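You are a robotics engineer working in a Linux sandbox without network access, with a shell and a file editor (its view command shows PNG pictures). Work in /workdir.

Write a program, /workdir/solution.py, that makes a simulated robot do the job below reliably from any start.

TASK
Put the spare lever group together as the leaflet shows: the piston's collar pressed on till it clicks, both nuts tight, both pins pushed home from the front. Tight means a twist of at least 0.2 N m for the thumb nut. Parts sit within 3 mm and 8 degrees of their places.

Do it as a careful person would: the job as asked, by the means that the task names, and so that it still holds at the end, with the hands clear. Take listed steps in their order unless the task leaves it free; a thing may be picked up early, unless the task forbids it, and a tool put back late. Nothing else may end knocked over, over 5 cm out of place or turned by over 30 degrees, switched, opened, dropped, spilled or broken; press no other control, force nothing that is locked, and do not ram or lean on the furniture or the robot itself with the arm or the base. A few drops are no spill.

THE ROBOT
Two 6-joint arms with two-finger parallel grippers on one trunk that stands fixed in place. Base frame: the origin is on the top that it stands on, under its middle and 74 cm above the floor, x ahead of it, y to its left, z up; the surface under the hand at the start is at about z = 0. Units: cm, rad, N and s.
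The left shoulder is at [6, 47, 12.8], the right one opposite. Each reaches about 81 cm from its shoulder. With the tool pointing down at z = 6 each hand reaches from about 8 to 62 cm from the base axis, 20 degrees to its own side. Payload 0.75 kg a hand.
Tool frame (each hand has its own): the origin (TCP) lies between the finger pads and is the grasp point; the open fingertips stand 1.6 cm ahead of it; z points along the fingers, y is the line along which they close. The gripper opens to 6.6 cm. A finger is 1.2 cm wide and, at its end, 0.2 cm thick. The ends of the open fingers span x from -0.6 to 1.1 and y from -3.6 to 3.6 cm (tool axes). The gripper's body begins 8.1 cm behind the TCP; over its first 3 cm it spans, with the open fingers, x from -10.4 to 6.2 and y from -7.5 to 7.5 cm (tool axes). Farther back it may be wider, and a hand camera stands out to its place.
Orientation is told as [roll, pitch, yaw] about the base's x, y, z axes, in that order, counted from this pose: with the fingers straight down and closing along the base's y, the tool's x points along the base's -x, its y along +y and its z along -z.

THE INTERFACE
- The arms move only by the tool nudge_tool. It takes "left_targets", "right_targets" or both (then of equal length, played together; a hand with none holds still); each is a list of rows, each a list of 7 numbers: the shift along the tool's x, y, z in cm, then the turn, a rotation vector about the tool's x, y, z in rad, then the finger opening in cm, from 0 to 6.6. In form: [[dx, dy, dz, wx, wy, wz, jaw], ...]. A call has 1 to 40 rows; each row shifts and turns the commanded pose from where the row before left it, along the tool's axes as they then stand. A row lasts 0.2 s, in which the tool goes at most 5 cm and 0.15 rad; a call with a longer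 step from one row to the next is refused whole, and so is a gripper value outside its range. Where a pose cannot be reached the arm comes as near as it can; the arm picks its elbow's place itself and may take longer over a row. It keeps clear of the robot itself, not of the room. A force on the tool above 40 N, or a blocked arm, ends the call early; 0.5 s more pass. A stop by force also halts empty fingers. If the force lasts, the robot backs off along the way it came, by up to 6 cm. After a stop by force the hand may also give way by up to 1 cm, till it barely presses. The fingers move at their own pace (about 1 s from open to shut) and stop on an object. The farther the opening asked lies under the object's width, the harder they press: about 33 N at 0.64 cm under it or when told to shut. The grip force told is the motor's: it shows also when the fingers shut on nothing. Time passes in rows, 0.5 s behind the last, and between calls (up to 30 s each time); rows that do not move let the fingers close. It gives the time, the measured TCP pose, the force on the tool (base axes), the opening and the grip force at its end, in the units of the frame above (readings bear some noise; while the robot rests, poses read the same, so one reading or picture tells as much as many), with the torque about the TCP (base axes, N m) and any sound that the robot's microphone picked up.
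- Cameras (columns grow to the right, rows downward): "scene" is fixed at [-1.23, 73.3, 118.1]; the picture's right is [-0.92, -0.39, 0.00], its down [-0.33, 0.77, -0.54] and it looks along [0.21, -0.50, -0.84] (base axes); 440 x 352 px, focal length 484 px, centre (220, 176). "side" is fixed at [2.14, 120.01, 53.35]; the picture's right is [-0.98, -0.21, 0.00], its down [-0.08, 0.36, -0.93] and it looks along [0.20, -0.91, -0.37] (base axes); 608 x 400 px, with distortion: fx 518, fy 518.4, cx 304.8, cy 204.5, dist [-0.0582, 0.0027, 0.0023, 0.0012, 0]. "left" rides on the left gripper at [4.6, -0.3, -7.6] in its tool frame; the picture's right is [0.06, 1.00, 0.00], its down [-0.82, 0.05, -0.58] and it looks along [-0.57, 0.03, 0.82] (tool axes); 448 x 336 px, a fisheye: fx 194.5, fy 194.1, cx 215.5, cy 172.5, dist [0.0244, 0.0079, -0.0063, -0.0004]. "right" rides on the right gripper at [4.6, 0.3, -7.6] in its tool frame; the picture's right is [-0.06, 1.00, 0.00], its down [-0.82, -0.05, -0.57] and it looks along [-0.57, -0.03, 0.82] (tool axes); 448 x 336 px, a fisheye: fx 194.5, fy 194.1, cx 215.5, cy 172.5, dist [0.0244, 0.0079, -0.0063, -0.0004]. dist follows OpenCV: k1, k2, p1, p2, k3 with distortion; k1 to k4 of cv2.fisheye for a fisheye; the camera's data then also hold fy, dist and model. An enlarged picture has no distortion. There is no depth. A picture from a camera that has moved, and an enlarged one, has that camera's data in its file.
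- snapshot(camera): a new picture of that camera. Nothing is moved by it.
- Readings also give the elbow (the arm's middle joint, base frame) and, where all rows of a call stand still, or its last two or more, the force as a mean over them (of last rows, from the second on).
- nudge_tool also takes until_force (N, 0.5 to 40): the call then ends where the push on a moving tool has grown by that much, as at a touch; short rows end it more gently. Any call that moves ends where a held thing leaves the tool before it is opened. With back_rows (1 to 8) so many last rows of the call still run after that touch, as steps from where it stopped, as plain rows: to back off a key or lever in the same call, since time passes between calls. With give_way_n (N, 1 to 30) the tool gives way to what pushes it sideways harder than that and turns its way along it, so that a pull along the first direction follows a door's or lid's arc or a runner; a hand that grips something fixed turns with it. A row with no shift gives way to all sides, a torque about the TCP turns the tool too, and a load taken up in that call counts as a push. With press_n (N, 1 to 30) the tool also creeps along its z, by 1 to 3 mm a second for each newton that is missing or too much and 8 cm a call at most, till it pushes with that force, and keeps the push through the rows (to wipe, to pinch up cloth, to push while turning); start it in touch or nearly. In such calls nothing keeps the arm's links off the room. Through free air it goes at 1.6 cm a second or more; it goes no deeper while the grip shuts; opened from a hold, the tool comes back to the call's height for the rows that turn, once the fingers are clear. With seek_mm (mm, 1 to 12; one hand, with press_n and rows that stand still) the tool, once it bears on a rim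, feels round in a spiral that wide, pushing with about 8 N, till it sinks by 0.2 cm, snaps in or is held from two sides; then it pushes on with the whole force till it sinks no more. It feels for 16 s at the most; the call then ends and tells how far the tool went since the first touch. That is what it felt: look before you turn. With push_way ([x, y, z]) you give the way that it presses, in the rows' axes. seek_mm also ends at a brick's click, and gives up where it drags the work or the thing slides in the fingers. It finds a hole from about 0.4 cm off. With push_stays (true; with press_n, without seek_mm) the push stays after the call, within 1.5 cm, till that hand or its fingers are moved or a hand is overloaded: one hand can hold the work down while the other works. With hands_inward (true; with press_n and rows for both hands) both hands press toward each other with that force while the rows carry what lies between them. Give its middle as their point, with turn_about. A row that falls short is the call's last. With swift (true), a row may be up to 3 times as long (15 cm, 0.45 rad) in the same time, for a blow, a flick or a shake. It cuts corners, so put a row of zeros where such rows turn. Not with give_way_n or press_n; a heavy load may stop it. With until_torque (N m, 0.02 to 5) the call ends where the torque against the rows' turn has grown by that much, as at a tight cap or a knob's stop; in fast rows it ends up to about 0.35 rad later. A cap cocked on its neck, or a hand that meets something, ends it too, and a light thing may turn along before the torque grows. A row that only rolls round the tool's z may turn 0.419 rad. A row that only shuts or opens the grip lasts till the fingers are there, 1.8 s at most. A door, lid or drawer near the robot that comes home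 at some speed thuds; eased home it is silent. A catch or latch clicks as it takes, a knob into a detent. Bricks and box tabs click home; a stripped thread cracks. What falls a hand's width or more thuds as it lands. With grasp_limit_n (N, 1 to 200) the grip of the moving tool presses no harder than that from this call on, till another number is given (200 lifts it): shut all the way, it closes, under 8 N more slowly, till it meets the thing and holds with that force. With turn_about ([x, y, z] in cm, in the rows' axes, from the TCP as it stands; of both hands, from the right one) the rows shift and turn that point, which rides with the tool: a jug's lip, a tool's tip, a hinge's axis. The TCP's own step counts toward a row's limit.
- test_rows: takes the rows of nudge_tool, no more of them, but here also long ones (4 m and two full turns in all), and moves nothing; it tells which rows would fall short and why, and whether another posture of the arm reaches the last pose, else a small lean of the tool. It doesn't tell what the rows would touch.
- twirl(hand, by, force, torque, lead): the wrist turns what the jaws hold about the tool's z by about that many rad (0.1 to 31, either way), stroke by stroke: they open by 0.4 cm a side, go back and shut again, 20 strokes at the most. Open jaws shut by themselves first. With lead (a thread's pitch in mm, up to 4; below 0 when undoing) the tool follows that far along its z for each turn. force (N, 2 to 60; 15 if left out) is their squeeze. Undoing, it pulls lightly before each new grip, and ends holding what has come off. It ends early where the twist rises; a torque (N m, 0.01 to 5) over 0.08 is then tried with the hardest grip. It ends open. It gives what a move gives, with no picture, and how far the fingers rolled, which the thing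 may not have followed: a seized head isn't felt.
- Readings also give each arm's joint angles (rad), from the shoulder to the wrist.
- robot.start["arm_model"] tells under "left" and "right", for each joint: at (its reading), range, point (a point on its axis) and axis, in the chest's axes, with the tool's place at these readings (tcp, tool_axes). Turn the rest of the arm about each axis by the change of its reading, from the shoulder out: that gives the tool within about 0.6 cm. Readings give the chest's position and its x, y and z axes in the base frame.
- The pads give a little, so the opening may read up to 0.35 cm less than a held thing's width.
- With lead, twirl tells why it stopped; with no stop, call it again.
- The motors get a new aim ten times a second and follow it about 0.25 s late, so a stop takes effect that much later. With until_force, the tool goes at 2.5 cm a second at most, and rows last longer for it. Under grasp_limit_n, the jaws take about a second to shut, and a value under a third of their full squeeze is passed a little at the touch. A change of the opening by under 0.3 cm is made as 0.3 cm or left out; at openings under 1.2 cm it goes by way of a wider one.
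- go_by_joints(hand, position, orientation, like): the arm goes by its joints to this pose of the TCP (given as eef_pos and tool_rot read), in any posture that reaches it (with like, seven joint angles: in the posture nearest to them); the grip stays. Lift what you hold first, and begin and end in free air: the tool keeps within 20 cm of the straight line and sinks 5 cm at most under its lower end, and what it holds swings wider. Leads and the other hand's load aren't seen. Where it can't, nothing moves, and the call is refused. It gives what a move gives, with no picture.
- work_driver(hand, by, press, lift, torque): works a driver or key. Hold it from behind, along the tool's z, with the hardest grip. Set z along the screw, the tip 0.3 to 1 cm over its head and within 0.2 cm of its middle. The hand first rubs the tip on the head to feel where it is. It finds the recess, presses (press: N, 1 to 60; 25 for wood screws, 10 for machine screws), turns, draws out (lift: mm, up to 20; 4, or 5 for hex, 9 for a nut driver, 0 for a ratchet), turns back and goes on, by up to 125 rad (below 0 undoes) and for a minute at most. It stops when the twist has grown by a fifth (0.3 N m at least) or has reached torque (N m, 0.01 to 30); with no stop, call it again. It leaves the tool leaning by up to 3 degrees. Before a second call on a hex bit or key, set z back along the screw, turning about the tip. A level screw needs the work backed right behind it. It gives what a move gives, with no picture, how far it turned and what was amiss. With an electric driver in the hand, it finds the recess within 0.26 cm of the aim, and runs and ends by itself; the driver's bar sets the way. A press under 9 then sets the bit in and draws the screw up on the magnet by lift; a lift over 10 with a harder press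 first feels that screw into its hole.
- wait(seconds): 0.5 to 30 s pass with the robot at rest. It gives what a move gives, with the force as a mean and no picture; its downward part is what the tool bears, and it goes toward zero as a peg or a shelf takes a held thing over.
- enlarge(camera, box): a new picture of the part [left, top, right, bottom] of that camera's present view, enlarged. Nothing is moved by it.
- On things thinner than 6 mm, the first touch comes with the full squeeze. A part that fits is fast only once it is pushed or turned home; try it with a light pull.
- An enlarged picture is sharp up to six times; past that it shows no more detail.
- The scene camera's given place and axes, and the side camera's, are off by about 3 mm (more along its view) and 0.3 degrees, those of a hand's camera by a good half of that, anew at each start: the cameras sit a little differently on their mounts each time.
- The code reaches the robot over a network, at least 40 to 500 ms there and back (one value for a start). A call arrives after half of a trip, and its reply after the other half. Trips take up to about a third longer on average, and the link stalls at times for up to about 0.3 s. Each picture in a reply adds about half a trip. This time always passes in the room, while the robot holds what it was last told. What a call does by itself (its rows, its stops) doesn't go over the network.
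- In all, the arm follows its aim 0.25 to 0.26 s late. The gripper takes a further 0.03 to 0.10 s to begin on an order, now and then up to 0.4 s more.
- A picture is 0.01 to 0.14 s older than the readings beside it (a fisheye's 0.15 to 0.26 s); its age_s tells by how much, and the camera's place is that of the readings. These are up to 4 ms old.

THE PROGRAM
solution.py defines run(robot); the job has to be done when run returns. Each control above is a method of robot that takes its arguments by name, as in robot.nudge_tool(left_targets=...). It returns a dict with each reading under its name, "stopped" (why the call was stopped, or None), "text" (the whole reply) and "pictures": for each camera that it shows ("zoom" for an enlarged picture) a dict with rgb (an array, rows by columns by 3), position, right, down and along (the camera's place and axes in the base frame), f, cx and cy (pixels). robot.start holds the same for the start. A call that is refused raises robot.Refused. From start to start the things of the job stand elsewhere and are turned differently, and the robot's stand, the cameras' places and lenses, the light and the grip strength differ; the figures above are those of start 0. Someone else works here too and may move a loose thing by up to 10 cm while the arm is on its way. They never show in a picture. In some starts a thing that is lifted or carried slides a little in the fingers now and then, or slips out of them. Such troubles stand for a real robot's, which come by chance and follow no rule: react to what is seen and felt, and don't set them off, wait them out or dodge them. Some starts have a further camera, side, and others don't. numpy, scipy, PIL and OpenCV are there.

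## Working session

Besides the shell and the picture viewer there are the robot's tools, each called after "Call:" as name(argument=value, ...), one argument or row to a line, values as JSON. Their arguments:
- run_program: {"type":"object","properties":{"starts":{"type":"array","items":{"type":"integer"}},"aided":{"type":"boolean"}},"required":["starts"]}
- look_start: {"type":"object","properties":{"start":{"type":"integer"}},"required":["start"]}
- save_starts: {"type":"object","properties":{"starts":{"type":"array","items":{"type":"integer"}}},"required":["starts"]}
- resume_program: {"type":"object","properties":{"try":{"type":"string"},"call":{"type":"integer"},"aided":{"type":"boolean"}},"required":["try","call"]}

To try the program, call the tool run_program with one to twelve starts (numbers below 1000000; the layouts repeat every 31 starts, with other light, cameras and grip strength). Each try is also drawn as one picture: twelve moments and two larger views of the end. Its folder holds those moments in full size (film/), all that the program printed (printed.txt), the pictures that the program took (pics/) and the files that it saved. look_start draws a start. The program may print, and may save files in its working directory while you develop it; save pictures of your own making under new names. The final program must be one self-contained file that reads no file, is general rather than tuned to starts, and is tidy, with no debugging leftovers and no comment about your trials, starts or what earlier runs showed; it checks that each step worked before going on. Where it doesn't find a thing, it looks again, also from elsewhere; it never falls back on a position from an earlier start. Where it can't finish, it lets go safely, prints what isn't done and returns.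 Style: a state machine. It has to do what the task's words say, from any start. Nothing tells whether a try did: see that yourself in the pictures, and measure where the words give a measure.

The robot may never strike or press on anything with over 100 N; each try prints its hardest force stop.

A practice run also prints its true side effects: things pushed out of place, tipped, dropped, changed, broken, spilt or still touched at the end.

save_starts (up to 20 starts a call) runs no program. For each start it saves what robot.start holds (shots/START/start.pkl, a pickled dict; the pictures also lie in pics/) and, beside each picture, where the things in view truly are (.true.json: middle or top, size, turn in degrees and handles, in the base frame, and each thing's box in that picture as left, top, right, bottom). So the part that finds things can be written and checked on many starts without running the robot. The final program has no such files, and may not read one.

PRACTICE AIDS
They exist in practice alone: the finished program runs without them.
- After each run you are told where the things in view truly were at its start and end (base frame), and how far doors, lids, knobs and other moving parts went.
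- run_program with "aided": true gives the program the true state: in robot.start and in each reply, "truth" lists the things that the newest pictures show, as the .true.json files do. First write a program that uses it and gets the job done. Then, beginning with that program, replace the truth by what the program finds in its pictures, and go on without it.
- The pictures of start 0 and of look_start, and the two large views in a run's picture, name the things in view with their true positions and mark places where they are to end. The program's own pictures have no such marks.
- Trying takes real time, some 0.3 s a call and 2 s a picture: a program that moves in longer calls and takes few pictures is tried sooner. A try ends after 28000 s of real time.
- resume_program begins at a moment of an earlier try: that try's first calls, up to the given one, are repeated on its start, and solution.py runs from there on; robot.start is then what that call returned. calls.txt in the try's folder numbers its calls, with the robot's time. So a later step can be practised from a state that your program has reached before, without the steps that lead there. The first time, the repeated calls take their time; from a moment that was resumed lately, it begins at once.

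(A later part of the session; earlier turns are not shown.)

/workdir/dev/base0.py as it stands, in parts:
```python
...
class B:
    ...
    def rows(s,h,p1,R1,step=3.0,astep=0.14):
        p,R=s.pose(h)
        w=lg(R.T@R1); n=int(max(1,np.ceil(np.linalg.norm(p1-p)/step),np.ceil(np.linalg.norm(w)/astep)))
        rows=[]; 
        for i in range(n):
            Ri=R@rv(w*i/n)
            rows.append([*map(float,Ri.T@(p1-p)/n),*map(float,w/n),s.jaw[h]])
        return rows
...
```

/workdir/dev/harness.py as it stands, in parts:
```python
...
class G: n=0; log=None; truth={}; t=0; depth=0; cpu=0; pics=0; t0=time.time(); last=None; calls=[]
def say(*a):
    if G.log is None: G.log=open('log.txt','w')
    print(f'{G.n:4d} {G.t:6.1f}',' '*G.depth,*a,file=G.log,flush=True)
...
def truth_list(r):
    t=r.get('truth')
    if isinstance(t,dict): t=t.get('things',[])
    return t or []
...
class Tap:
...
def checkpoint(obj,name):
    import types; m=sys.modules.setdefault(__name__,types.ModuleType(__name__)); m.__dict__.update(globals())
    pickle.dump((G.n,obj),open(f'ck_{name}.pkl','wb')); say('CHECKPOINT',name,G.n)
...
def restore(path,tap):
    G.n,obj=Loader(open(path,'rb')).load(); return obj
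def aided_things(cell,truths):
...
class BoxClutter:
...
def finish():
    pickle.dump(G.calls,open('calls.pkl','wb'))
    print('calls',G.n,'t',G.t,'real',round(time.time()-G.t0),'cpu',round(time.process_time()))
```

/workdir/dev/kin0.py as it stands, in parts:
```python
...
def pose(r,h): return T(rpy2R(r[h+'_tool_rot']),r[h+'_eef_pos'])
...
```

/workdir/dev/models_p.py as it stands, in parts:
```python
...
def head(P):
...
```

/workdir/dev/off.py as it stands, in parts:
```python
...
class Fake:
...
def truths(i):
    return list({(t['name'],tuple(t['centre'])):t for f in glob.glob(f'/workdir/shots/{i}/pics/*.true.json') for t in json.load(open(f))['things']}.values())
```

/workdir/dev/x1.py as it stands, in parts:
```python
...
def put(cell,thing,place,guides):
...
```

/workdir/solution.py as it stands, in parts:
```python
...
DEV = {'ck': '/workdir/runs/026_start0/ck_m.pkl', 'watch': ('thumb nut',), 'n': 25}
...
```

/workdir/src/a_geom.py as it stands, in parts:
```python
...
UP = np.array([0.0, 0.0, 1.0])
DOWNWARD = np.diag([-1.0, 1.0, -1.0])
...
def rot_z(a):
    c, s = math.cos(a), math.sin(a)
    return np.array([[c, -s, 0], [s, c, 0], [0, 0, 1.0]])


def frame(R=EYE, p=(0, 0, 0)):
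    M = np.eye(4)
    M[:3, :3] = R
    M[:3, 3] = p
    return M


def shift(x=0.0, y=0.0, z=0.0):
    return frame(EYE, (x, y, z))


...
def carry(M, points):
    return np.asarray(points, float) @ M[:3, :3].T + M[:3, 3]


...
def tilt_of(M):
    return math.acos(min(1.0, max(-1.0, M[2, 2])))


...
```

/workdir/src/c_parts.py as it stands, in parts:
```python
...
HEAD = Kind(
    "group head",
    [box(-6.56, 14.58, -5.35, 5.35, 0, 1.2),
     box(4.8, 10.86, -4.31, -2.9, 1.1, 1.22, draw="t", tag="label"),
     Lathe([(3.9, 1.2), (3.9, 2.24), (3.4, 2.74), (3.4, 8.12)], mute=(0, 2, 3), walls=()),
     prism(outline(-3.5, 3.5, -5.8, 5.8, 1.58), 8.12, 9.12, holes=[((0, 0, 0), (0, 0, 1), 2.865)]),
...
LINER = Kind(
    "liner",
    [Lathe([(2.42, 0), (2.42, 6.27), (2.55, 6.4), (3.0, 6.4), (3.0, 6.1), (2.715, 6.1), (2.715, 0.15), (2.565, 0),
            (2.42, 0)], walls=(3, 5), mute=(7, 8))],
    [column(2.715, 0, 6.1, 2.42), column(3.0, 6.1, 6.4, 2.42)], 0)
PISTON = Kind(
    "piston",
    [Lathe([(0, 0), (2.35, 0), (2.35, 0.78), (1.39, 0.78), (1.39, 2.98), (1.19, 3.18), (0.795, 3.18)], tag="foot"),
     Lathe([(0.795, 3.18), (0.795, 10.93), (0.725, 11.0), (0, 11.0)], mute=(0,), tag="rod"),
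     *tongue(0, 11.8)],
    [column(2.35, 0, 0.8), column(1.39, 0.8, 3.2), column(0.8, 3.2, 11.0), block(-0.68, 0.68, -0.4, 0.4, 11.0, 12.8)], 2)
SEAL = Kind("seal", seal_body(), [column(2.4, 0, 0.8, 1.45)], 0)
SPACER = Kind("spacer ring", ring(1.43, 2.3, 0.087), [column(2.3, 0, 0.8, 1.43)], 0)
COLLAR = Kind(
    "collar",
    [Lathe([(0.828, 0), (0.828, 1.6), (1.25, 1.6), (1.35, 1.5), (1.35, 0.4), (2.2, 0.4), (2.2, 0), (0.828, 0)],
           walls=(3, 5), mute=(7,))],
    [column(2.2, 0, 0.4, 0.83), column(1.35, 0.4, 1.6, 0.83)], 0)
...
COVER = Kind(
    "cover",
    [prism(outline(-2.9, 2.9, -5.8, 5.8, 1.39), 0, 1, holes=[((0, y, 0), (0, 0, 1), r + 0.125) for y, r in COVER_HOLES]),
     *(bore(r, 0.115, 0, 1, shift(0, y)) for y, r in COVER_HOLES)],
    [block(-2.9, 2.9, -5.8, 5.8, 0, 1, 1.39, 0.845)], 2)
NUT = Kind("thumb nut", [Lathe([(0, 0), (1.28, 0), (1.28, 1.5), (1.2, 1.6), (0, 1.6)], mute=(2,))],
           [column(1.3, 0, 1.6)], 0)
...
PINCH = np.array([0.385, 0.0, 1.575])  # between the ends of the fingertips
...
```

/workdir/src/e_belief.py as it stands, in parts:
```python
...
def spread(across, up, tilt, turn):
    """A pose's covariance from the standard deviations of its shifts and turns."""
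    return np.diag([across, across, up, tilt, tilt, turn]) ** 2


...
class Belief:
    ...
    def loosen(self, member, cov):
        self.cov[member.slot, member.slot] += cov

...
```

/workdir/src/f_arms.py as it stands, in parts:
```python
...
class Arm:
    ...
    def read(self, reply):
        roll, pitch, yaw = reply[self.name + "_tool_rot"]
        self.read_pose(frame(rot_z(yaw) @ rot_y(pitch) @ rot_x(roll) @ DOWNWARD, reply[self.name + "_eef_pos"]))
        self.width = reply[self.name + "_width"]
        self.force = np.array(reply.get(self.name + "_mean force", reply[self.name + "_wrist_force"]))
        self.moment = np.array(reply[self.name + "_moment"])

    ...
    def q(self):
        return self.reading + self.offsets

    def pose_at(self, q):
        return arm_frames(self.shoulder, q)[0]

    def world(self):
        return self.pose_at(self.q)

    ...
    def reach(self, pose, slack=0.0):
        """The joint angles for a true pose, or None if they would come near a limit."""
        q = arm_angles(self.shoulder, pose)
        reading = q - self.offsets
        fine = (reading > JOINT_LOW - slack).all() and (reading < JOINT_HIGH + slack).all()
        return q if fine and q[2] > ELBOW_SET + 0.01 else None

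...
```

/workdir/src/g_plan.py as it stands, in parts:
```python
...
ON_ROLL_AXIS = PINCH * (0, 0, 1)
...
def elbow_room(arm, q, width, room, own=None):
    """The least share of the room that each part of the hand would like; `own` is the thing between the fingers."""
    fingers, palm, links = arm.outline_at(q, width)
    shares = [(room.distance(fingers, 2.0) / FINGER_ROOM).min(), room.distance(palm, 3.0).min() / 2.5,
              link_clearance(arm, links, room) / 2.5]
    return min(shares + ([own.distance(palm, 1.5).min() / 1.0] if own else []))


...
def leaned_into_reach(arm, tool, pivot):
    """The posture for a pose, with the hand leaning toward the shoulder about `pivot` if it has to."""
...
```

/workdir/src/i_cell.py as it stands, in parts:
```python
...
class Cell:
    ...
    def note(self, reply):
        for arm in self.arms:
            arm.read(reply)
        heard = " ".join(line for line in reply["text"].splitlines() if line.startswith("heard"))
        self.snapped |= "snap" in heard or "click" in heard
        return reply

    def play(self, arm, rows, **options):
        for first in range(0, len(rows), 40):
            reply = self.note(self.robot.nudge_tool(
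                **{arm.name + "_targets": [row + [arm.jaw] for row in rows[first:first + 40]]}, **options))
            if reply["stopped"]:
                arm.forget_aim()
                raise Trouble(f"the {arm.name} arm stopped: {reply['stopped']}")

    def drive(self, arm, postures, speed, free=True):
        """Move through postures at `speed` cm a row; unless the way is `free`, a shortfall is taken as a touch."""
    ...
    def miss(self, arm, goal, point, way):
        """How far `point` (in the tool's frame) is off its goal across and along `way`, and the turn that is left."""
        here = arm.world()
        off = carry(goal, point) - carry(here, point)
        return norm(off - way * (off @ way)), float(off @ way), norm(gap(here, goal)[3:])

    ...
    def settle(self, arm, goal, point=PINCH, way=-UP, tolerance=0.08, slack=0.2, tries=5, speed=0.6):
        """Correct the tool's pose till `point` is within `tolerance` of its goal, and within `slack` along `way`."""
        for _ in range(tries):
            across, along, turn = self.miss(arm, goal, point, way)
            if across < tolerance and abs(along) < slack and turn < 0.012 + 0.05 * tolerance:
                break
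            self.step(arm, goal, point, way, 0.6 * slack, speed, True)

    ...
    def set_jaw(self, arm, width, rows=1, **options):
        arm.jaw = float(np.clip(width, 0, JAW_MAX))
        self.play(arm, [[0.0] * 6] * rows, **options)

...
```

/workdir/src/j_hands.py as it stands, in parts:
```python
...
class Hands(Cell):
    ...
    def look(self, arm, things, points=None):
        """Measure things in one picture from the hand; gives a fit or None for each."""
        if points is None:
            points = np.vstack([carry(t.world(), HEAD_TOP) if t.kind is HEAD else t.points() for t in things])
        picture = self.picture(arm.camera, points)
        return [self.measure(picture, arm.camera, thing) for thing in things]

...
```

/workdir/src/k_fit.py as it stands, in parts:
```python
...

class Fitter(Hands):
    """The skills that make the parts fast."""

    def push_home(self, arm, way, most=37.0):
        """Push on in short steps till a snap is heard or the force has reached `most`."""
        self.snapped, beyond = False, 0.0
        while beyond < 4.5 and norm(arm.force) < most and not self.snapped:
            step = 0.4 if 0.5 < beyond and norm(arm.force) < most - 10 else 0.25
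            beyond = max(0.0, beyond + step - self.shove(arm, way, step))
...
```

```bash
cd /workdir; cat dev/harness.py dev/x1.py dev/x5.py dev/build.py dev/off.py dev/tr.py
```

```text
import pickle, time, os, sys, traceback, functools
from PIL import Image
np.set_printoptions(suppress=True,linewidth=200,precision=2)
class G: n=0; log=None; truth={}; t=0; depth=0; cpu=0; pics=0; t0=time.time(); last=None; calls=[]
def say(*a):
    if G.log is None: G.log=open('log.txt','w')
    print(f'{G.n:4d} {G.t:6.1f}',' '*G.depth,*a,file=G.log,flush=True)
NAMES={'spare group head':HEAD,'parts board':BOARD,'cylinder liner':LINER,'piston':PISTON,'piston seal':SEAL,'spacer ring':SPACER,'piston collar':COLLAR,'cylinder cover':COVER,'thumb nut':NUT,'hand lever':LEVER,'cross pin':PIN}
CENTRE={HEAD:(4,0,7.9),BOARD:(0,0,2.41),LINER:(0,0,3.2),PISTON:(0,0,6.4),SEAL:(0,0,.4),SPACER:(0,0,.4),COLLAR:(0,0,.8),COVER:(0,0,.5),NUT:(0,0,.8),LEVER:(5.42,0,0),PIN:(0,0,.45)}
def all_truths(robot):
    import glob,json
    T=truth_list(robot.start); c=[t['centre'] for t in T if t['name']=='spare group head']
    for i in range(31):
        S=list({(t['name'],tuple(t['centre'])):t for f in glob.glob(f'/workdir/shots/{i}/pics/*.true.json') for t in json.load(open(f))['things']}.values())
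        if c and any(t['centre']==c[0] for t in S): return S
    return T
def truth_list(r):
    t=r.get('truth')
    if isinstance(t,dict): t=t.get('things',[])
    return t or []
def true_pose(t):
    k=NAMES[t['name']]; M=flat(*t['centre'],math.radians(t['yaw']))
    if k is PIN: M=M@ALONG_Y
    return M@shift(*-np.array(CENTRE[k]))
def versus(thing):
    c=carry(thing.world(),CENTRE[thing.kind]); ts=[t for t in truth_list(G.last or {}) if NAMES.get(t['name']) is thing.kind]
    if not ts: return ''
    t=min(ts,key=lambda t:norm(c-t['centre']))
    return f"err {c-t['centre']} tilt {math.degrees(tilt_of(thing.world())):.1f}/{t['tilt']} yaw {math.degrees(yaw_of(thing.world())):.1f}/{t['yaw']}"
class Tap:
    def __init__(s,robot): s.r=robot; s.start=robot.start; s.Refused=robot.Refused
    def __getattr__(s,name):
        f=getattr(s.r,name)
        def call(**k):
            r=f(**k); G.n+=1; G.t=r.get('t',G.t)
            if truth_list(r): G.last=r
            G.calls.append((G.n,name,k,{a:b for a,b in r.items() if a not in('pictures','text')}))
            if name in('enlarge','snapshot'): return r
            h=k.get('hand') or ('left' if 'left_targets' in k else 'right')
            rows=k.get(h+'_targets',[]); o={a:b for a,b in k.items() if 'targets' not in a}
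            extra=[l for l in r['text'].splitlines() if not l.startswith(('t:','left','right','chest','truth'))]
            if h+'_eef_pos' in r: say('.',name[:5],h[0],len(rows),o or '','pos',np.array(r[h+'_eef_pos']),'F',np.array(r[h+'_wrist_force']),'M',np.array(r[h+'_moment']),'w',r[h+'_width'],r[h+'_finger_force'],str(extra)[:400] if extra else '',[(t['centre'][2],t['tilt']) for t in truth_list(r) if t['name'] in DEV.get('watch',())] or '')
            else: say('.',name,r['text'][:400])
            if name not in ('nudge_tool','wait'): say('   ',{a:b for a,b in r.items() if not a.startswith(('left','right','chest','truth','text','pictures'))})
            return r
        return call
    def __reduce__(s): return (str,('robot',))
def draw(pic,body,pose,blockers,im=None,col=(0,255,255)):
    im=pic.rgb.copy() if im is None else im
    p,t,_=edge_samples(pic,body,pose,blockers,5,1500)
    if len(p):
        uv,n,_=project_edges(pic,pose,p,t); sure=match_edges(pic,uv,n,1.0)[2]
        for (u,v),k in zip(uv,sure): cv2.circle(im,(int(round(u*16)),int(round(v*16))),10,col if k>0.4 else (255,0,255),-1,cv2.LINE_AA,4)
    return im
def short(a):
    if isinstance(a,(Arm,Camera,Kind)): return a.name
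    if isinstance(a,Thing): return a.kind.name
    if isinstance(a,(float,np.floating)): return f'{a:.2f}'
    if isinstance(a,(int,str,bool)): return str(a)
    return '_'
def traced(cls,*names):
    for name in names:
        if not hasattr(cls,name): continue
        def make(f,name):
            def g(self,*a,**k):
                say(name+'('+','.join(map(short,a))+')'); G.depth+=1
                try: r=f(self,*a,**k)
                finally: G.depth-=1
                if isinstance(r,(float,bool,str)): say(' ->',short(r))
                return r
            return g
        setattr(cls,name,make(getattr(cls,name),name))
_locate=locate
def locate(*a,**k):
    G.fit=_locate(*a,**k); return G.fit
_measure=Cell.measure
def measure(self,pic,cam,thing,*a,**k):
    t0=time.process_time(); before=thing.world(); rel=self.belief.expect(cam,thing,thing.kind.radius); bl=self.blockers(cam,thing); G.fit=None
    fit=_measure(self,pic,cam,thing,*a,**k); f=fit or G.fit; sd=np.sqrt(np.diag(rel[1]))
    if f:
        off=gap(rel[0],f.pose)
        say('  see',thing.kind.name,'OK' if fit else 'REJECTED',f'score {f.score:.2f} n {f.count} chi {off@np.linalg.solve(rel[1],off):.1f} off',off[:3],np.degrees(off[3:]).round(1),f'sd {sd[:3].max():.2f}',versus(thing),f'cpu {time.process_time()-t0:.1f}')
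    else: say('  see',thing.kind.name,'NONE')
    if DEV.get('draw',1):
        pic.over=draw(pic,thing.body(),f.pose if f else rel[0],bl,getattr(pic,'over',None),(0,255,255) if fit else (255,255,0))
        Image.fromarray(pic.over).save(f'v{G.n:04d}.jpg',quality=88)
    return fit
Cell.measure=measure
_settle=Cell.settle
def settle(self,arm,goal,point=PINCH,way=-UP,*a,**k):
    r=_settle(self,arm,goal,point,way,*a,**k); m=self.miss(arm,goal,point,way)
    say(f'  settled across {m[0]:.2f} along {m[1]:.2f} turn {math.degrees(m[2]):.1f} band',np.degrees(arm.band)); return r
Cell.settle=settle
traced(Cell,'travel','ease')
traced(Hands,'take','bring','let_go','park','withdraw')
def checkpoint(obj,name):
    import types; m=sys.modules.setdefault(__name__,types.ModuleType(__name__)); m.__dict__.update(globals())
    pickle.dump((G.n,obj),open(f'ck_{name}.pkl','wb')); say('CHECKPOINT',name,G.n)
Kind.__reduce__=lambda k:(kind_named,(k.name,))
def kind_named(name): return next(k for k in NAMES.values() if k.name==name)
class Loader(pickle.Unpickler):
    def find_class(s,m,n): return globals()[n] if n in globals() and not m.startswith(('numpy','builtins')) else super().find_class(m,n)
def restore(path,tap):
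    G.n,obj=Loader(open(path,'rb')).load(); return obj
def aided_things(cell,truths):
    out={}
    for t in truths:
        k=NAMES.get(t['name'])
        if k and not any(norm(carry(x.world(),CENTRE[k])-t['centre'])<1 for x in out.get(k,[])):
            cov=spread(0.15,0.02,0.003,0.02 if k.symmetry else 0.001) if k is not PIN else spread(.1,.1,.02,.02)
            out.setdefault(k,[]).append(cell.add(k,true_pose(t),cov))
    if BOARD not in out: out[BOARD]=[cell.add(BOARD,out[COVER][0].pose@inv(ON_BOARD[0][1]),spread(.2,.02,.003,.02))]
    return out
class BoxClutter:
    def __init__(s,truths):
        S=[]
        for t in truths:
            if t['name'] in NAMES: continue
            M=flat(*t['centre'],math.radians(t['yaw'])); x,y,z=np.array(t['size'])/2
            if 'leaflet' in t['name']: S.append(block(-x,x,-y+2,y,-z,z,at=M))
            else: S.append(block(-x,x,-y,y,-z,z,at=M))
        s.room=Room(S,table=False)
    def distance(s,p): return s.room.distance(p,10.)

_mf=Cell.measure_fingers
def measure_fingers(self,arm):
    G.fit=None; _mf(self,arm); f=G.fit
    say('  fingers',arm.name,f and f'score {f.score:.2f}','mount',gap(arm.camera.told,arm.camera.pose)*(1,1,1,57,57,57),'sd',np.sqrt(np.diag(self.belief.cov)[arm.camera.slot])[:3])
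    if f and DEV.get('draw',1): Image.fromarray(draw(G.pic,finger_body(arm.width),f.pose,[])).save(f'v{G.n:04d}.jpg',quality=88)
Cell.measure_fingers=measure_fingers
_picture=Cell.picture
def picture(self,*a,**k):
    G.pic=_picture(self,*a,**k); return G.pic
Cell.picture=picture
def finish():
    pickle.dump(G.calls,open('calls.pkl','wb'))
    print('calls',G.n,'t',G.t,'real',round(time.time()-G.t0),'cpu',round(time.process_time()))
def seats(head):
    pin=lambda x: Place(head,shift(x,-0.84,PIVOT_Z)@ALONG_Y,3.1,0.0,[2.5],np.array([0,-1.,0]))
    return [(LINER,Place(head,shift(z=3.2),6.5,1.15,[5.92])),(PISTON,Place(head,shift(z=3.0),7.2,0.05,[6.6])),
      (SEAL,Place(head,shift(z=3.8),12.6,5.75,[12.0,5.8])),(SPACER,Place(head,shift(z=4.6),11.8,4.9,[11.2,5.0])),(SEAL,Place(head,shift(z=5.4),11.0,4.15,[10.4,4.2])),
      (COLLAR,Place(head,shift(z=6.2),10.2,4.4,[9.6,7.8])),(COVER,Place(head,shift(z=9.6),6.8,1.2,[6.2,1.92]))]
traced(Fitter,'push_home','press_collar')
def begin(tap):
    cell=Fitter(tap); T=all_truths(tap); G.last=tap.start
    W=aided_things(cell,T); cell.clutter=BoxClutter(T)
    head=W[HEAD][0]
    for arm in cell.arms:
        for w in (6.6,3,1.2):
            cell.set_jaw(arm,w,rows=4); cell.measure_fingers(arm)
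        cell.set_jaw(arm,6.6,rows=4)
        for t in [head,W[BOARD][0]]+W[LINER]+W[COVER]:
            if arm.camera.lens.shows(arm.camera.lens.project(carry(inv(arm.camera.world()),t.middle())),60): cell.look(arm,[t])
        say(arm.name,np.degrees(arm.offsets))
    return cell,W,[]
def put(cell,thing,place,guides):
    while True:
        t0=time.process_time(); move=first_move(thing,place,cell.rooms(thing))
        say('PLAN',thing.kind.name,move.arm.name,f'cost {move.cost:.2f} grip {move.grip.cost:.2f} direct {move.place is place} cpu {time.process_time()-t0:.1f}')
        try: cell.take(thing,move)
        except Trouble as e:
            print('TROUBLE',e); say('TROUBLE',e); G.fails=getattr(G,'fails',0)+1
            if G.fails>3: raise
            move.arm.held=None; cell.set_jaw(move.arm,6.6,rows=4); cell.withdraw(move.arm,UP,[thing])
            r=cell.robot.snapshot(camera=move.arm.name); r2=cell.robot.snapshot(camera='scene')
            ts=[t for t in truth_list(r)+truth_list(r2) if NAMES.get(t['name']) is thing.kind]
            t=min(ts,key=lambda t:norm(thing.middle()-t['centre'])); thing.put(true_pose(t),spread(.15,.02,.003,.02)); continue
        g=guides if move.place is place else []
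        turn=cell.bring(move.arm,move.place,g)
        cell.let_go(move.arm,move.place,turn,spread(.04,.3,.01,.02))
        cell.look(move.arm,g+[thing])
        if move.place is place: return
def run(robot):
    tap=Tap(robot)
    try:
        if 'ck' in DEV: cell,W,done=restore(DEV['ck'],tap); cell.robot=tap
        else: cell,W,done=begin(tap)
        head=W[HEAD][0]
        for i,(kind,place) in list(enumerate(seats(head)))[len(done):DEV.get('steps',99)]:
            thing=W[kind].pop(0)
            put(cell,thing,place,[head]+done[1:2]); done.append(thing)
            if kind is COLLAR: print('click',cell.press_collar(thing,done[1]))
            try: checkpoint((cell,W,done),str(i))
            except Exception as e: say('ck failed',e)
    except Exception:
        say(traceback.format_exc()); print(traceback.format_exc()[-400:])
    finish()
def nuts(): return [(t['centre'],t['yaw'],t['tilt']) for t in truth_list(G.last) if t['name']=='thumb nut' and t['centre'][2]>5]
def run(robot):
    tap=Tap(robot)
    try:
        cell,W,done,turn,arm=restore(DEV['ck'],tap); cell.robot=tap; G.last=robot.start; head=W[HEAD][0]; nut=done[-1]
        room=cell.room(arm,[nut,done[6]],alone=True)
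        ok=[a for a in np.arange(-2,2.01,0.1) if elbow_room(arm,arm.q+(0,0,0,0,0,a),3.3,room)>0.3 and abs(arm.q[5]+a)<2.9]
        print(np.round(ok,1)); lo=hi=0
        while any(abs(a-(lo-0.1))<.01 for a in ok): lo-=0.1
        while any(abs(a-(hi+0.1))<.01 for a in ok): hi+=0.1
        def roll(a,**k):
            n=int(abs(a)/0.3)+1; r=cell.note(tap.nudge_tool(**{arm.name+'_targets':[[0,0,0,0,0,a/n,arm.jaw]]*n+[[0]*6+[arm.jaw]]*2},**k)); return r
        at=0
        for s in range(DEV['n']):
            r=roll(hi-at,until_torque=0.25); print(s,nuts(),arm.moment,arm.force.round(0),round(arm.q[5],2),r['stopped'] or '')
            if r['stopped']: break
            cell.set_jaw(arm,3.3,rows=2); roll(lo-hi); at=lo; cell.set_jaw(arm,0)
        checkpoint((cell,W,done,turn,arm),'t')
    except Exception:
        say(traceback.format_exc()); print(traceback.format_exc()[-400:])
    finish()
"""python3 dev/build.py [experiment.py] [KEY=value ...]: builds solution.py; with no arguments the clean one."""
import sys,glob
src=''.join(open(f).read().rstrip('\n')+'\n\n\n' for f in sorted(glob.glob('/workdir/src/*.py'))).rstrip('\n')+'\n'
args=sys.argv[1:]
if args:
    opts={a.split('=')[0]:eval(a.split('=',1)[1]) for a in args if '=' in a}
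    src+='\nDEV = '+repr(opts)+'\n'+open('/workdir/dev/harness.py').read()
    for a in args:
        if a.endswith('.py'): src+='\n'+open('/workdir/dev/'+a).read()
open('/workdir/solution.py','w').write(src)
compile(src,'solution.py','exec'); print(len(src.splitlines()),'lines')
"""Offline planning on saved starts."""
import sys,glob,json,pickle,time
src=''.join(open(f).read()+'\n\n' for f in sorted(glob.glob('/workdir/src/*.py')))
DEV={'draw':0}
exec(compile(src,'src','exec')); exec(open('/workdir/dev/harness.py').read())
G.log=open('/tmp/off.log','w')
class Fake:
    def __init__(s,i): s.start=pickle.load(open(f'/workdir/shots/{i}/start.pkl','rb'))
def truths(i):
    return list({(t['name'],tuple(t['centre'])):t for f in glob.glob(f'/workdir/shots/{i}/pics/*.true.json') for t in json.load(open(f))['things']}.values())
"""python3 dev/tr.py run name [from] : the truth of a thing over the calls"""
import sys,pickle,glob
C=pickle.load(open(glob.glob(f'/workdir/runs/{sys.argv[1]}*/calls.pkl')[0],'rb')); last=None
for n,name,k,r in C:
    if len(sys.argv)>3 and n<int(sys.argv[3]): continue
    t=r.get('truth'); t=t.get('things',[]) if isinstance(t,dict) else t or []
    s=[(x['centre'],x['yaw'],x['tilt']) for x in t if sys.argv[2] in x['name']]
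    if s and s!=last: print(n,name,r.get('t'),s); last=s
```

View /workdir/start0/pics/000_scene.png

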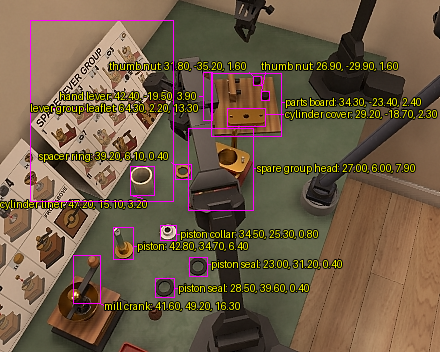

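```bash
cd /workdir; ls runs/027_start0 runs/026_start0 | head -60; cat runs/027_start0/printed.txt | head -40; ls shots | head -50; ls shots/0 shots/0/pics; ls pics | head
```

```text
runs/026_start0:
calls.pkl
calls.txt
ck_m.pkl
ck_n.pkl
film
film.png
log.txt
pics
printed.txt
solution.py
v0291.jpg
v0293.jpg
v0300.jpg
v0303.jpg
v0306.jpg

runs/027_start0:
calls.pkl
calls.txt
ck_t.pkl
film
film.png
log.txt
printed.txt
solution.py
[-2.  -1.9 -1.8 -0.1  0.   0.1  0.2  0.3  0.4  0.5  0.6  0.7  0.8  0.9  1.   1.1  1.2  1.3  1.4]
0 [([31.6, 1.9, 12.1], -157.0, 0)] [-0.36  0.14  0.09] [11. 20.  1.] 2.0 
1 [([31.7, 1.6, 12.1], 132.0, 0)] [0.25 0.02 0.12] [ 3.  7. -3.] 2.0 
2 [([31.7, 1.6, 12.1], 76.0, 0)] [-0.02  0.07  0.06] [ 6.  9. -1.] 2.0 
3 [([31.7, 1.6, 12.0], -8.0, 0)] [0.02 0.05 0.11] [ 4.  5. -2.] 2.0 
4 [([31.7, 1.6, 12.0], -95.0, 0)] [-0.27  0.18  0.07] [ 6.  8. -1.] 2.0 
5 [([31.7, 1.6, 12.0], -177.0, 0)] [0.09 0.01 0.1 ] [ 3.  4. -2.] 2.0 
6 [([31.7, 1.5, 12.0], 101.0, 0)] [0.2  0.11 0.09] [ 3.  4. -3.] 2.0 
7 [([31.7, 1.5, 11.9], 20.0, 0)] [-0.06  0.01  0.05] [ 3.  1. -2.] 2.0 
8 [([31.7, 1.5, 11.9], -65.0, 0)] [ 0.25 -0.14  0.08] [ 1. -1. -3.] 2.01 
9 [([31.7, 1.5, 11.9], -152.0, 0)] [-0.27  0.02  0.04] [ 7. 10.  3.] 2.0 
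10 [([31.7, 1.5, 11.8], 122.0, 0)] [-0.05  0.03  0.07] [ 5.  6. -0.] 2.0 
11 [([31.7, 1.6, 11.8], 51.0, 0)] [ 0.12 -0.19 -0.02] [3. 6. 3.] 2.0 stopped in row 8 (right hand): the held thing left the tool; the commanded pose is now the measured one
calls 360 t 503.9 real 93 cpu 1
0
1
10
11
12
13
14
15
16
17
18
19
2
20
21
22
23
24
25
26
27
28
29
3
30
4
5
6
7
8
9
shots/0:
pics
start.pkl

shots/0/pics:
000_left.json
000_left.png
000_left.true.json
000_right.json
000_right.png
000_right.true.json
000_scene.json
000_scene.png
000_scene.true.json
000_side.json
000_side.png
000_side.true.json
```

```bash
cd /workdir; cat > dev/x5.py <<'EOF'
def nuts(): return [(t['centre'],t['yaw'],t['tilt']) for t in truth_list(G.last) if t['name'] in('thumb nut','spare group head') and t['centre'][2]>5]
def run(robot):
    tap=Tap(robot)
    try:
        cell,W,done,turn,arm=restore(DEV['ck'],tap); cell.robot=tap; G.last=robot.start; head=W[HEAD][0]; nut=done[-1]
        q0=arm.q[5]
        def roll(a,**k):
            n=int(abs(a)/0.4)+1; r=cell.note(tap.nudge_tool(**{arm.name+'_targets':[[0,0,0,0,0,a/n,arm.jaw]]*n+[[0]*6+[arm.jaw]]*1},**k)); return r
        for by in (1.3,1.3,2.2,3.5):
            r=cell.note(tap.twirl(hand=arm.name,by=by,force=8,torque=0.3,lead=1.25))
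            print(by,r['t'],nuts(),arm.world()[:3,3],round(arm.q[5]-q0,2),arm.width,[l for l in r['text'].splitlines() if not l.startswith(('t:','left','right','chest','truth'))])
            arm.jaw=3.3
            if abs(arm.q[5]-q0)>.1: roll(q0-arm.q[5])
    except Exception:
        say(traceback.format_exc()); print(traceback.format_exc()[-400:])
    finish()
EOF
python3 dev/build.py x1.py x5.py "ck='/workdir/runs/026_start0/ck_m.pkl'"
```

```text
1820 lines
```

Call:
resume_program(
  try="026_start0",
  call=315,
  aided=true,
)

```text
start 0: the program ran to its end; ended at 515 s after 8 calls; force stops 0; side effects: lg nut0 is still touched; picture: runs/028_start0/film.png
truly, at the start (base frame, cm): spare group head middle [27.0, 6.0, 7.9], turned 89.0 degrees; cylinder liner middle [47.2, 15.1, 3.2], turned 58.0 degrees; piston middle [42.8, 34.7, 6.4], turned -104.0 degrees; piston seal middle [23.0, 31.2, 0.4], turned -112.0 degrees; piston seal middle [28.5, 39.6, 0.4], turned -136.0 degrees; spacer ring middle [39.2, 6.1, 0.4], turned 13.0 degrees; cylinder cover middle [29.2, -18.7, 2.3], turned -63.0 degrees; hand lever middle [42.4, -19.5, 3.9], turned -63.0 degrees; cross pin middle [36.0, -26.0, 3.4], turned -63.0 degrees; cross pin middle [38.2, -30.4, 3.4], turned -63.0 degrees; piston collar middle [34.5, 25.3, 0.8], turned -52.0 degrees; thumb nut middle [26.9, -29.9, 1.6], turned -63.0 degrees; thumb nut middle [31.8, -35.2, 1.6], turned 98.0 degrees; parts board middle [34.3, -23.4, 2.4], turned -63.0 degrees; lever group leaflet middle [64.3, 2.2, 13.3], turned -91.0 degrees; mill crank middle [41.6, 49.2, 16.3], turned -90.0 degrees
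truly, at the end (base frame, cm): spare group head middle [27.0, 6.0, 7.9], turned 89.0 degrees; cylinder liner middle [27.0, 2.0, 6.4], turned 134.0 degrees; piston middle [26.9, 2.0, 9.4], turned -90.0 degrees; cylinder cover middle [26.9, 2.0, 10.1], turned 89.0 degrees; hand lever middle [42.4, -19.5, 3.9], turned -63.0 degrees; thumb nut middle [31.6, 1.9, 12.1], turned 78.0 degrees; thumb nut middle [31.8, -35.2, 1.6], turned 98.0 degrees; mill crank middle [41.6, 49.2, 16.3], turned -90.0 degrees; crank nut middle [41.6, 53.4, 16.3], turned -90.0 degrees; parts board middle [34.3, -23.4, 2.4], turned -63.0 degrees; mill hopper middle [41.6, 53.4, 11.5], turned -90.0 degrees; worn cone burr middle [27.6, 46.4, 2.0], turned -90.0 degrees; lever group leaflet middle [64.3, 2.2, 13.3], turned -91.0 degrees; ring burr middle [41.6, 53.4, 8.0], turned -90.0 degrees; cone burr middle [41.6, 53.4, 8.6], turned -90.0 degrees; scrap tray middle [26.6, 60.4, 1.0], turned -90.0 degrees
1.3 434.6 [([27.0, 6.0, 7.9], 89.0, 0), ([31.6, 1.9, 12.1], -106.0, 0)] [30.93  2.07 13.69] 1.3 3.95 ['fingers rolled: 1.292', 'strokes: 2']
1.3 443.8 [([27.0, 6.0, 7.9], 89.0, 0), ([31.6, 1.9, 12.1], -174.0, 0)] [31.17  1.9  13.55] 1.3 3.93 ['fingers rolled: 1.292', 'strokes: 2']
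2.2 474.7 [([27.0, 6.0, 7.9], 89.0, 0), ([31.6, 1.9, 12.1], 84.0, 0)] [31.46  1.83 13.75] 2.31 2.53 ['fingers rolled: 1.972', 'strokes: 5', 'stopped: the arm has no room for the strokes']
3.5 512.5 [([27.0, 6.0, 7.9], 89.0, 0), ([31.6, 1.9, 12.0], -34.0, 0)] [31.49  1.71 13.4 ] 2.37 2.51 ['fingers rolled: 1.972', 'strokes: 5', 'stopped: the arm has no room for the strokes']
calls 323 t 514.5 real 96 cpu 1
```

```bash
cd /workdir; python3 - <<'EOF'
import re
p='src/i_cell.py'; s=open(p).read()
s=s.replace('''[row + [arm.jaw] for row in rows[first:first + 40]]''','''[(row + [arm.jaw])[:7] for row in rows[first:first + 40]]''')
open(p,'w').write(s)
p='src/k_fit.py'; s=open(p).read()
s+='''
    def turning_stand(self, arm, nut):
        """The arm's posture at the start of a stroke on a nut, and the roll that there is room for; or None."""
        spot = carry(nut.holder.world(), (*nut.pose[:2, 3], NUT_GRIP_Z))
        room = self.room(arm, [nut], alone=True)
        tool = frame(rot_z(math.atan2(*(spot - arm.shoulder)[1::-1])) @ DOWNWARD, spot + UP * PINCH[2])
        q = leaned_into_reach(arm, shift(z=1.8) @ tool, spot + UP * 1.8)
        q = None if q is None else arm.reach(shift(z=-1.8) @ arm.pose_at(q))
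        if q is None:
            return None
        rolls = np.arange(-2.7, 2.71, 0.05)
        free = [elbow_room(arm, np.r_[q[:5], roll], NUT_JAW, room) > 0.3 for roll in rolls]
        runs = [list(run) for fine, run in itertools.groupby(range(len(rolls)), free.__getitem__) if fine]
        if not runs:
            return None
        run = max(runs, key=lambda r: len(r) - 3 * abs(rolls[r].mean()))
        return np.r_[q[:5], rolls[run[0]]], min(rolls[run[-1]] - rolls[run[0]], 2.0)
'''
s=s.replace('''class Fitter(Hands):''','''NUT_SEAT_Z, NUT_GRIP_Z, NUT_JAW = 10.6, 11.45, 3.25


class Fitter(Hands):''')
open(p,'w').write(s)
EOF
cat > dev/n1.py <<'EOF'
exec(open('/workdir/dev/off.py').read())
for i in range(31):
    cell=Fitter(Fake(i)); T=truths(i); W=aided_things(cell,T); cell.clutter=BoxClutter(T); head=W[HEAD][0]
    for k,z in((LINER,3.2),(PISTON,3),(COVER,9.6)): W[k][0].put(shift(z=z),spread(.1,.1,.01,.01),head)
    for k in(SEAL,SPACER,COLLAR):
        for t in W[k]: t.lost=True
    out=[]
    for nut,y in zip(W[NUT],(4.6,-4.6)): nut.put(shift(0,y,11.3),spread(.1,.1,.01,.01),head)
    for nut in W[NUT]:
        for arm in cell.arms:
            r=cell.turning_stand(arm,nut)
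            out.append('   -      ' if r is None else f'{math.degrees(math.pi-tilt_of(arm.pose_at(r[0]))):4.0f} {r[1]:.2f} ')
        out.append('|')
    print(i,*out)
EOF
python3 dev/n1.py
```

```text
0    0 1.80     0 1.80  |    0 1.80     0 1.80  |
1    0 1.80    19 1.80  |    0 1.80    18 2.00  |
2    0 1.75    20 1.40  |    0 1.80     6 2.00  |
3   34 0.15     0 1.80  |   13 2.00     0 1.80  |
4    0 1.80    24 1.70  |    0 1.80    18 2.00  |
5    3 1.90     0 1.80  |   25 0.05     0 1.80  |
6    0 1.75     0 1.80  |    0 1.80     0 1.80  |
7   12 2.00     0 1.80  |    -          0 1.80  |
8   25 0.45     0 1.80  |    2 1.80     0 1.80  |
9    8 1.65     0 1.80  |    0 1.80     0 1.80  |
10    0 1.80    25 1.05  |    0 1.80    13 2.00  |
11    0 1.80    30 0.30  |    0 1.80    19 2.00  |
12    0 1.50     -       |    0 1.80    18 2.00  |
13   21 0.35    12 2.00  |    0 1.80    18 1.75  |
14    0 1.80     0 1.80  |   19 0.35     0 1.80  |
15    1 1.75    12 1.55  |    0 1.80     0 1.80  |
16    0 1.80    28 0.50  |    0 1.80    18 2.00  |
17    0 1.80     0 1.80  |    0 1.75     0 1.80  |
18    0 1.75    21 1.55  |    0 1.80    10 2.00  |
19    0 1.80    28 0.45  |    0 1.80    19 2.00  |
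20    0 1.75     9 1.60  |    0 1.80     0 1.80  |
21    0 1.80    19 1.35  |    0 1.80     5 1.90  |
22    0 1.80    18 1.40  |    0 1.80     4 1.90  |
23    0 1.80    15 1.45  |    0 1.80     0 1.80  |
24    6 1.65     6 1.70  |    0 1.80     0 1.80  |
25   12 2.00     6 2.00  |   27 0.90    21 0.30  |
26    0 1.80    15 1.65  |    0 1.80     8 1.90  |
27    6 1.60     0 1.80  |    0 1.80     3 1.65  |
28    0 1.80     0 1.75  |    7 1.50     0 1.80  |
29    0 1.80    12 1.60  |    0 1.80     2 1.85  |
30    0 1.75    28 2.00  |    0 1.80     -       |
```

```bash
cd /workdir; cat > dev/x5.py <<'EOF'
def nuts(): return [(t['centre'],t['yaw']) for t in truth_list(G.last) if t['name'] in('thumb nut','spare group head') and t['centre'][2]>5]
def run(robot):
    tap=Tap(robot)
    try:
        cell,W,done,turn,arm=restore(DEV['ck'],tap); cell.robot=tap; G.last=robot.start; head=W[HEAD][0]; nut=done[-1]
        cell.set_jaw(arm,NUT_JAW,rows=2); arm.held=None; nut.put(shift(0,-4.6,11.3),spread(.02,.1,.003,.003),head)
        q,span=cell.turning_stand(arm,nut); cell.drive(arm,[q],1.0)
        R=arm.pose_at(q)[:3,:3]
        def tool(): return frame(R,carry(head.world(),(*nut.pose[:2,3],NUT_GRIP_Z))-R@ON_ROLL_AXIS)
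        def stroke(force,**k):
            n=int(span/0.4)+1; still=[0.0]*6
            rows=[still+[0.0]]+[[0,0,0,0,0,span/n,0.0]]*n+[still+[0.0]]*1+[still+[NUT_JAW]]*2+[[0,0,0,0,0,-span/n,NUT_JAW]]*n+[still]
            cell.play(arm,rows,grasp_limit_n=force,**k)
        for s in range(DEV['n']):
            if s%4==0:
                cell.belief.loosen(head,spread(.1,0,0,.01)); cell.belief.loosen(nut,spread(0,.15,0,0)); cell.look(arm,[head,nut])
            m=cell.miss(arm,tool(),ON_ROLL_AXIS,-UP)
            cell.settle(arm,tool(),ON_ROLL_AXIS,tolerance=0.12,slack=0.2,tries=3)
            stroke(6.0)
            print(s,np.round(m,2),round(nut.pose[2,3],2),nuts(),G.t)
        checkpoint((cell,W,done,turn,arm),'t')
    except Exception:
        say(traceback.format_exc()); print(traceback.format_exc()[-400:])
    finish()
EOF
python3 dev/build.py x1.py x5.py "ck='/workdir/runs/026_start0/ck_m.pkl'" n=21
```

```text
1848 lines
```

Call:
resume_program(
  try="026_start0",
  call=315,
  aided=true,
)

```text
start 0: the program ran to its end; ended at 551 s after 55 calls; force stops 0; side effects: none; picture: runs/029_start0/film.png
truly, at the start (base frame, cm): spare group head middle [27.0, 6.0, 7.9], turned 89.0 degrees; cylinder liner middle [47.2, 15.1, 3.2], turned 58.0 degrees; piston middle [42.8, 34.7, 6.4], turned -104.0 degrees; piston seal middle [23.0, 31.2, 0.4], turned -112.0 degrees; piston seal middle [28.5, 39.6, 0.4], turned -136.0 degrees; spacer ring middle [39.2, 6.1, 0.4], turned 13.0 degrees; cylinder cover middle [29.2, -18.7, 2.3], turned -63.0 degrees; hand lever middle [42.4, -19.5, 3.9], turned -63.0 degrees; cross pin middle [36.0, -26.0, 3.4], turned -63.0 degrees; cross pin middle [38.2, -30.4, 3.4], turned -63.0 degrees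; piston collar middle [34.5, 25.3, 0.8], turned -52.0 degrees; thumb nut middle [26.9, -29.9, 1.6], turned -63.0 degrees; thumb nut middle [31.8, -35.2, 1.6], turned 98.0 degrees; parts board middle [34.3, -23.4, 2.4], turned -63.0 degrees; lever group leaflet middle [64.3, 2.2, 13.3], turned -91.0 degrees; mill crank middle [41.6, 49.2, 16.3], turned -90.0 degrees
truly, at the end (base frame, cm): spare group head middle [27.1, 5.9, 7.9], turned 88.0 degrees; cylinder liner middle [27.0, 1.9, 6.4], turned 133.0 degrees; piston middle [27.0, 1.9, 9.4], turned -93.0 degrees; cylinder cover middle [26.9, 1.9, 10.1], turned 88.0 degrees; hand lever middle [42.4, -19.5, 3.9], turned -63.0 degrees; piston collar middle [26.9, 1.9, 7.2], turned -85.0 degrees; thumb nut middle [31.6, 1.8, 11.5], turned 117.0 degrees; thumb nut middle [31.8, -35.2, 1.6], turned 98.0 degrees; mill crank middle [41.6, 49.2, 16.3], turned -90.0 degrees; crank nut middle [41.6, 53.4, 16.3], turned -90.0 degrees; parts board middle [34.3, -23.4, 2.4], turned -63.0 degrees; mill hopper middle [41.6, 53.4, 11.5], turned -90.0 degrees; worn cone burr middle [27.6, 46.4, 2.0], turned -90.0 degrees; lever group leaflet middle [64.3, 2.2, 13.3], turned -91.0 degrees; ring burr middle [41.6, 53.4, 8.0], turned -90.0 degrees; cone burr middle [41.6, 53.4, 8.6], turned -90.0 degrees
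0 [0.13 0.18 0.  ] 11.31 [([27.0, 6.0, 7.9], 89.0), ([31.6, 1.9, 12.1], -178.0)] 435.2
1 [ 0.07 -0.27  0.01] 11.31 [([27.1, 5.9, 7.9], 88.0), ([31.6, 1.8, 12.1], 88.0)] 440.7
2 [0.16 0.13 0.01] 11.31 [([27.1, 5.9, 7.9], 88.0), ([31.6, 1.8, 12.0], -4.0)] 446.2
3 [ 0.19 -0.25  0.01] 11.31 [([27.1, 5.9, 7.9], 88.0), ([31.6, 1.8, 12.0], -93.0)] 451.6
4 [0.19 0.09 0.01] 11.18 [([27.1, 5.9, 7.9], 88.0), ([31.6, 1.8, 12.0], 172.0)] 458.7
5 [0.14 0.47 0.01] 11.18 [([27.1, 5.9, 7.9], 88.0), ([31.6, 1.8, 11.9], 79.0)] 465.2
6 [ 0.19 -0.24  0.02] 11.18 [([27.1, 5.9, 7.9], 88.0), ([31.6, 1.8, 11.9], -18.0)] 471.2
7 [ 0.11 -0.19  0.01] 11.18 [([27.1, 5.9, 7.9], 88.0), ([31.6, 1.8, 11.9], -120.0)] 475.6
8 [ 0.13 -0.33  0.01] 11.06 [([27.1, 5.9, 7.9], 88.0), ([31.6, 1.8, 11.8], 147.0)] 481.6
9 [0.05 0.36 0.01] 11.06 [([27.1, 5.9, 7.9], 88.0), ([31.6, 1.8, 11.8], 55.0)] 487.0
10 [ 0.17 -0.13  0.01] 11.06 [([27.1, 5.9, 7.9], 88.0), ([31.6, 1.8, 11.8], -36.0)] 492.6
11 [0.08 0.43 0.02] 11.06 [([27.1, 5.9, 7.9], 88.0), ([31.6, 1.8, 11.8], -136.0)] 499.0
12 [ 0.14 -0.39  0.01] 10.9 [([27.1, 5.9, 7.9], 88.0), ([31.6, 1.8, 11.7], 125.0)] 504.9
13 [0.1  0.8  0.01] 10.9 [([27.1, 5.9, 7.9], 88.0), ([31.6, 1.8, 11.7], 24.0)] 510.3
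14 [ 0.03 -0.47  0.01] 10.9 [([27.1, 5.9, 7.9], 88.0), ([31.6, 1.8, 11.6], -65.0)] 515.8
15 [0.12 0.34 0.02] 10.9 [([27.1, 5.9, 7.9], 88.0), ([31.6, 1.8, 11.6], -165.0)] 520.8
16 [ 0.13 -0.38  0.01] 10.81 [([27.1, 5.9, 7.9], 88.0), ([31.6, 1.8, 11.6], 133.0)] 526.8
17 [0.17 0.34 0.01] 10.81 [([27.1, 5.9, 7.9], 88.0), ([31.6, 1.8, 11.6], 32.0)] 534.2
18 [ 0.15 -0.19  0.01] 10.81 [([27.1, 5.9, 7.9], 88.0), ([31.6, 1.8, 11.5], -65.0)] 539.7
19 [0.04 0.22 0.01] 10.81 [([27.1, 5.9, 7.9], 88.0), ([31.6, 1.8, 11.5], -142.0)] 545.3
20 [ 0.22 -0.58  0.01] 10.69 [([27.1, 5.9, 7.9], 88.0), ([31.6, 1.8, 11.5], 117.0)] 551.1
calls 370 t 551.1 real 95 cpu 3
```

```bash
cd /workdir; sed -n 28,62p runs/029_start0/log.txt | cut -c1-210
```

```text
 335  467.2  . nudge r 2  pos [31.56  1.21 13.32] F [2.9 5.3 3.9] M [-0.19  0.06  0.  ] w 3.21 0.0  
 335  467.2    settled across 0.09 along -0.08 turn 0.3 band [0.14 1.07 0.17 0.13 0.1  0.19]
 336  471.2  . nudge r 15 {'grasp_limit_n': 6.0} pos [31.49  1.32 13.22] F [-3.2 -3.6  0. ] M [-0.11 -0.06 -0.02] w 3.27 0.0  
 336  471.2    settled across 0.11 along -0.19 turn 0.5 band [0.14 1.07 0.17 0.13 0.1  0.19]
 337  475.6  . nudge r 15 {'grasp_limit_n': 6.0} pos [31.52  1.31 13.06] F [ -8.  -12.9  -3. ] M [ 0.12 -0.16 -0.09] w 3.23 0.1  
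 338  475.6    see group head OK score 0.69 n 322 chi 0.5 off [ 0.01  0.01 -0.01] [0.1 0.  0. ] sd 0.11 err [-0.06 -0.11  0.05] tilt 0.1/0 yaw 88.7/88.0 cpu 0.3
 338  475.6    see thumb nut OK score 0.72 n 92 chi 1.5 off [-0.   -0.06  0.11] [-0.8 -0.2 -0.1] sd 0.13 err [-0.03 -0.11  0.  ] tilt 0.1/0 yaw 88.7/-120.0 cpu 0.0
 339  477.2  . nudge r 2  pos [31.58  1.29 13.23] F [5.7 9.9 0.3] M [ 0.06  0.04 -0.01] w 3.23 0.1  
 339  477.2    settled across 0.01 along -0.18 turn 0.2 band [0.14 1.09 0.17 0.14 0.1  0.19]
 340  481.6  . nudge r 15 {'grasp_limit_n': 6.0} pos [31.58  1.34 13.76] F [ 7.4 12.8  2.1] M [-0.13  0.16  0.01] w 3.23 0.0  
 341  482.6  . nudge r 2  pos [31.57  1.29 13.4 ] F [2.6 4.6 3.1] M [-0.19  0.07 -0.02] w 3.23 0.0  
 341  482.6    settled across 0.01 along 0.00 turn 0.6 band [0.14 1.09 0.17 0.14 0.1  0.19]
 342  487.0  . nudge r 15 {'grasp_limit_n': 6.0} pos [31.44  1.39 13.27] F [1.6 4.3 2.8] M [-0.21  0.05 -0.02] w 3.19 0.1  
 343  488.1  . nudge r 2  pos [31.48  1.29 13.56] F [-0.3 -2.6 -5.5] M [ 0.2  -0.05 -0.02] w 3.19 0.1  
 343  488.1    settled across 0.10 along 0.16 turn 0.8 band [0.14 1.08 0.17 0.14 0.11 0.19]
 344  492.6  . nudge r 15 {'grasp_limit_n': 6.0} pos [31.52  1.36 13.82] F [ 1.7  5.  -1. ] M [ 0.13 -0.02 -0.02] w 3.19 0.0  
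 345  493.6  . nudge r 2  pos [31.6   1.4  13.69] F [0.3 1.1 3.1] M [-0.19  0.04 -0.01] w 3.19 0.1  
 346  494.6  . nudge r 2  pos [31.57  1.34 13.33] F [-0.2 -0.4  1.3] M [ 0.03  0.   -0.02] w 3.19 0.1  
 346  494.6    settled across 0.05 along -0.09 turn 0.2 band [0.14 1.12 0.18 0.14 0.1  0.19]
 347  499.0  . nudge r 15 {'grasp_limit_n': 6.0} pos [31.52  1.31 12.98] F [3.3 5.7 3. ] M [-0.17  0.05 -0.01] w 3.25 0.1  
 348  499.0    see group head OK score 0.69 n 316 chi 2.6 off [ 0.01 -0.02  0.06] [ 0.   0.2 -0.2] sd 0.11 err [-0.06 -0.08  0.05] tilt 0.1/0 yaw 88.9/88.0 cpu 0.4
 348  499.0    see thumb nut OK score 0.70 n 91 chi 2.1 off [ 0.   -0.1   0.15] [-0.8  0.2  0.1] sd 0.13 err [-0.03 -0.06 -0.06] tilt 0.1/0 yaw 88.9/-136.0 cpu 0.0
 349  500.7  . nudge r 2  pos [31.64  1.3  13.25] F [ 7.8 12.6  1.5] M [-0.13  0.    0.01] w 3.25 0.1  
 349  500.7    settled across 0.07 along -0.11 turn 0.4 band [0.14 1.14 0.18 0.13 0.11 0.19]
 350  504.9  . nudge r 15 {'grasp_limit_n': 6.0} pos [31.51  1.39 14.16] F [2.7 5.9 1.4] M [-0.01  0.08 -0.05] w 3.25 0.0  
 351  505.9  . nudge r 2  pos [31.54  1.33 13.25] F [ -7.5 -12.1  -3.5] M [ 0.16 -0.12 -0.07] w 3.25 0.1  
 351  505.9    settled across 0.06 along -0.11 turn 0.7 band [0.14 1.12 0.18 0.13 0.11 0.19]
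 352  510.3  . nudge r 15 {'grasp_limit_n': 6.0} pos [31.57  1.35 12.89] F [-1.6 -1.4  0.4] M [-0.13 -0.03 -0.02] w 3.29 0.1  
 353  511.3  . nudge r 2  pos [31.6   1.39 13.45] F [ 9.7 16.5  2.6] M [-0.2   0.02 -0.02] w 3.29 0.1  
 353  511.3    settled across 0.05 along 0.09 turn 0.7 band [0.14 1.11 0.18 0.13 0.11 0.19]
 354  515.8  . nudge r 15 {'grasp_limit_n': 6.0} pos [31.53  1.23 13.69] F [-2.7 -4.8 -5.5] M [ 0.12 -0.16 -0.03] w 3.21 0.1  
 355  516.8  . nudge r 2  pos [31.6   1.37 13.44] F [-3.6 -6.   0.1] M [-0.12  0.18 -0.01] w 3.21 0.1  
 355  516.8    settled across 0.04 along 0.09 turn 0.8 band [0.14 1.12 0.17 0.13 0.1  0.19]
 356  520.8  . nudge r 15 {'grasp_limit_n': 6.0} pos [31.62  1.43 12.97] F [ -4.5 -10.2  -3. ] M [ 0.18 -0.04  0.  ] w 3.27 0.0  
 357  520.8    see group head OK score 0.70 n 325 chi 1.6 off [-0.   -0.03 -0.06] [ 0.1 -0.1  0.2] sd 0.11 err [-0.07 -0.12  0.05] tilt 0.1/0 yaw 88.7/88.0 cpu 0.3
```

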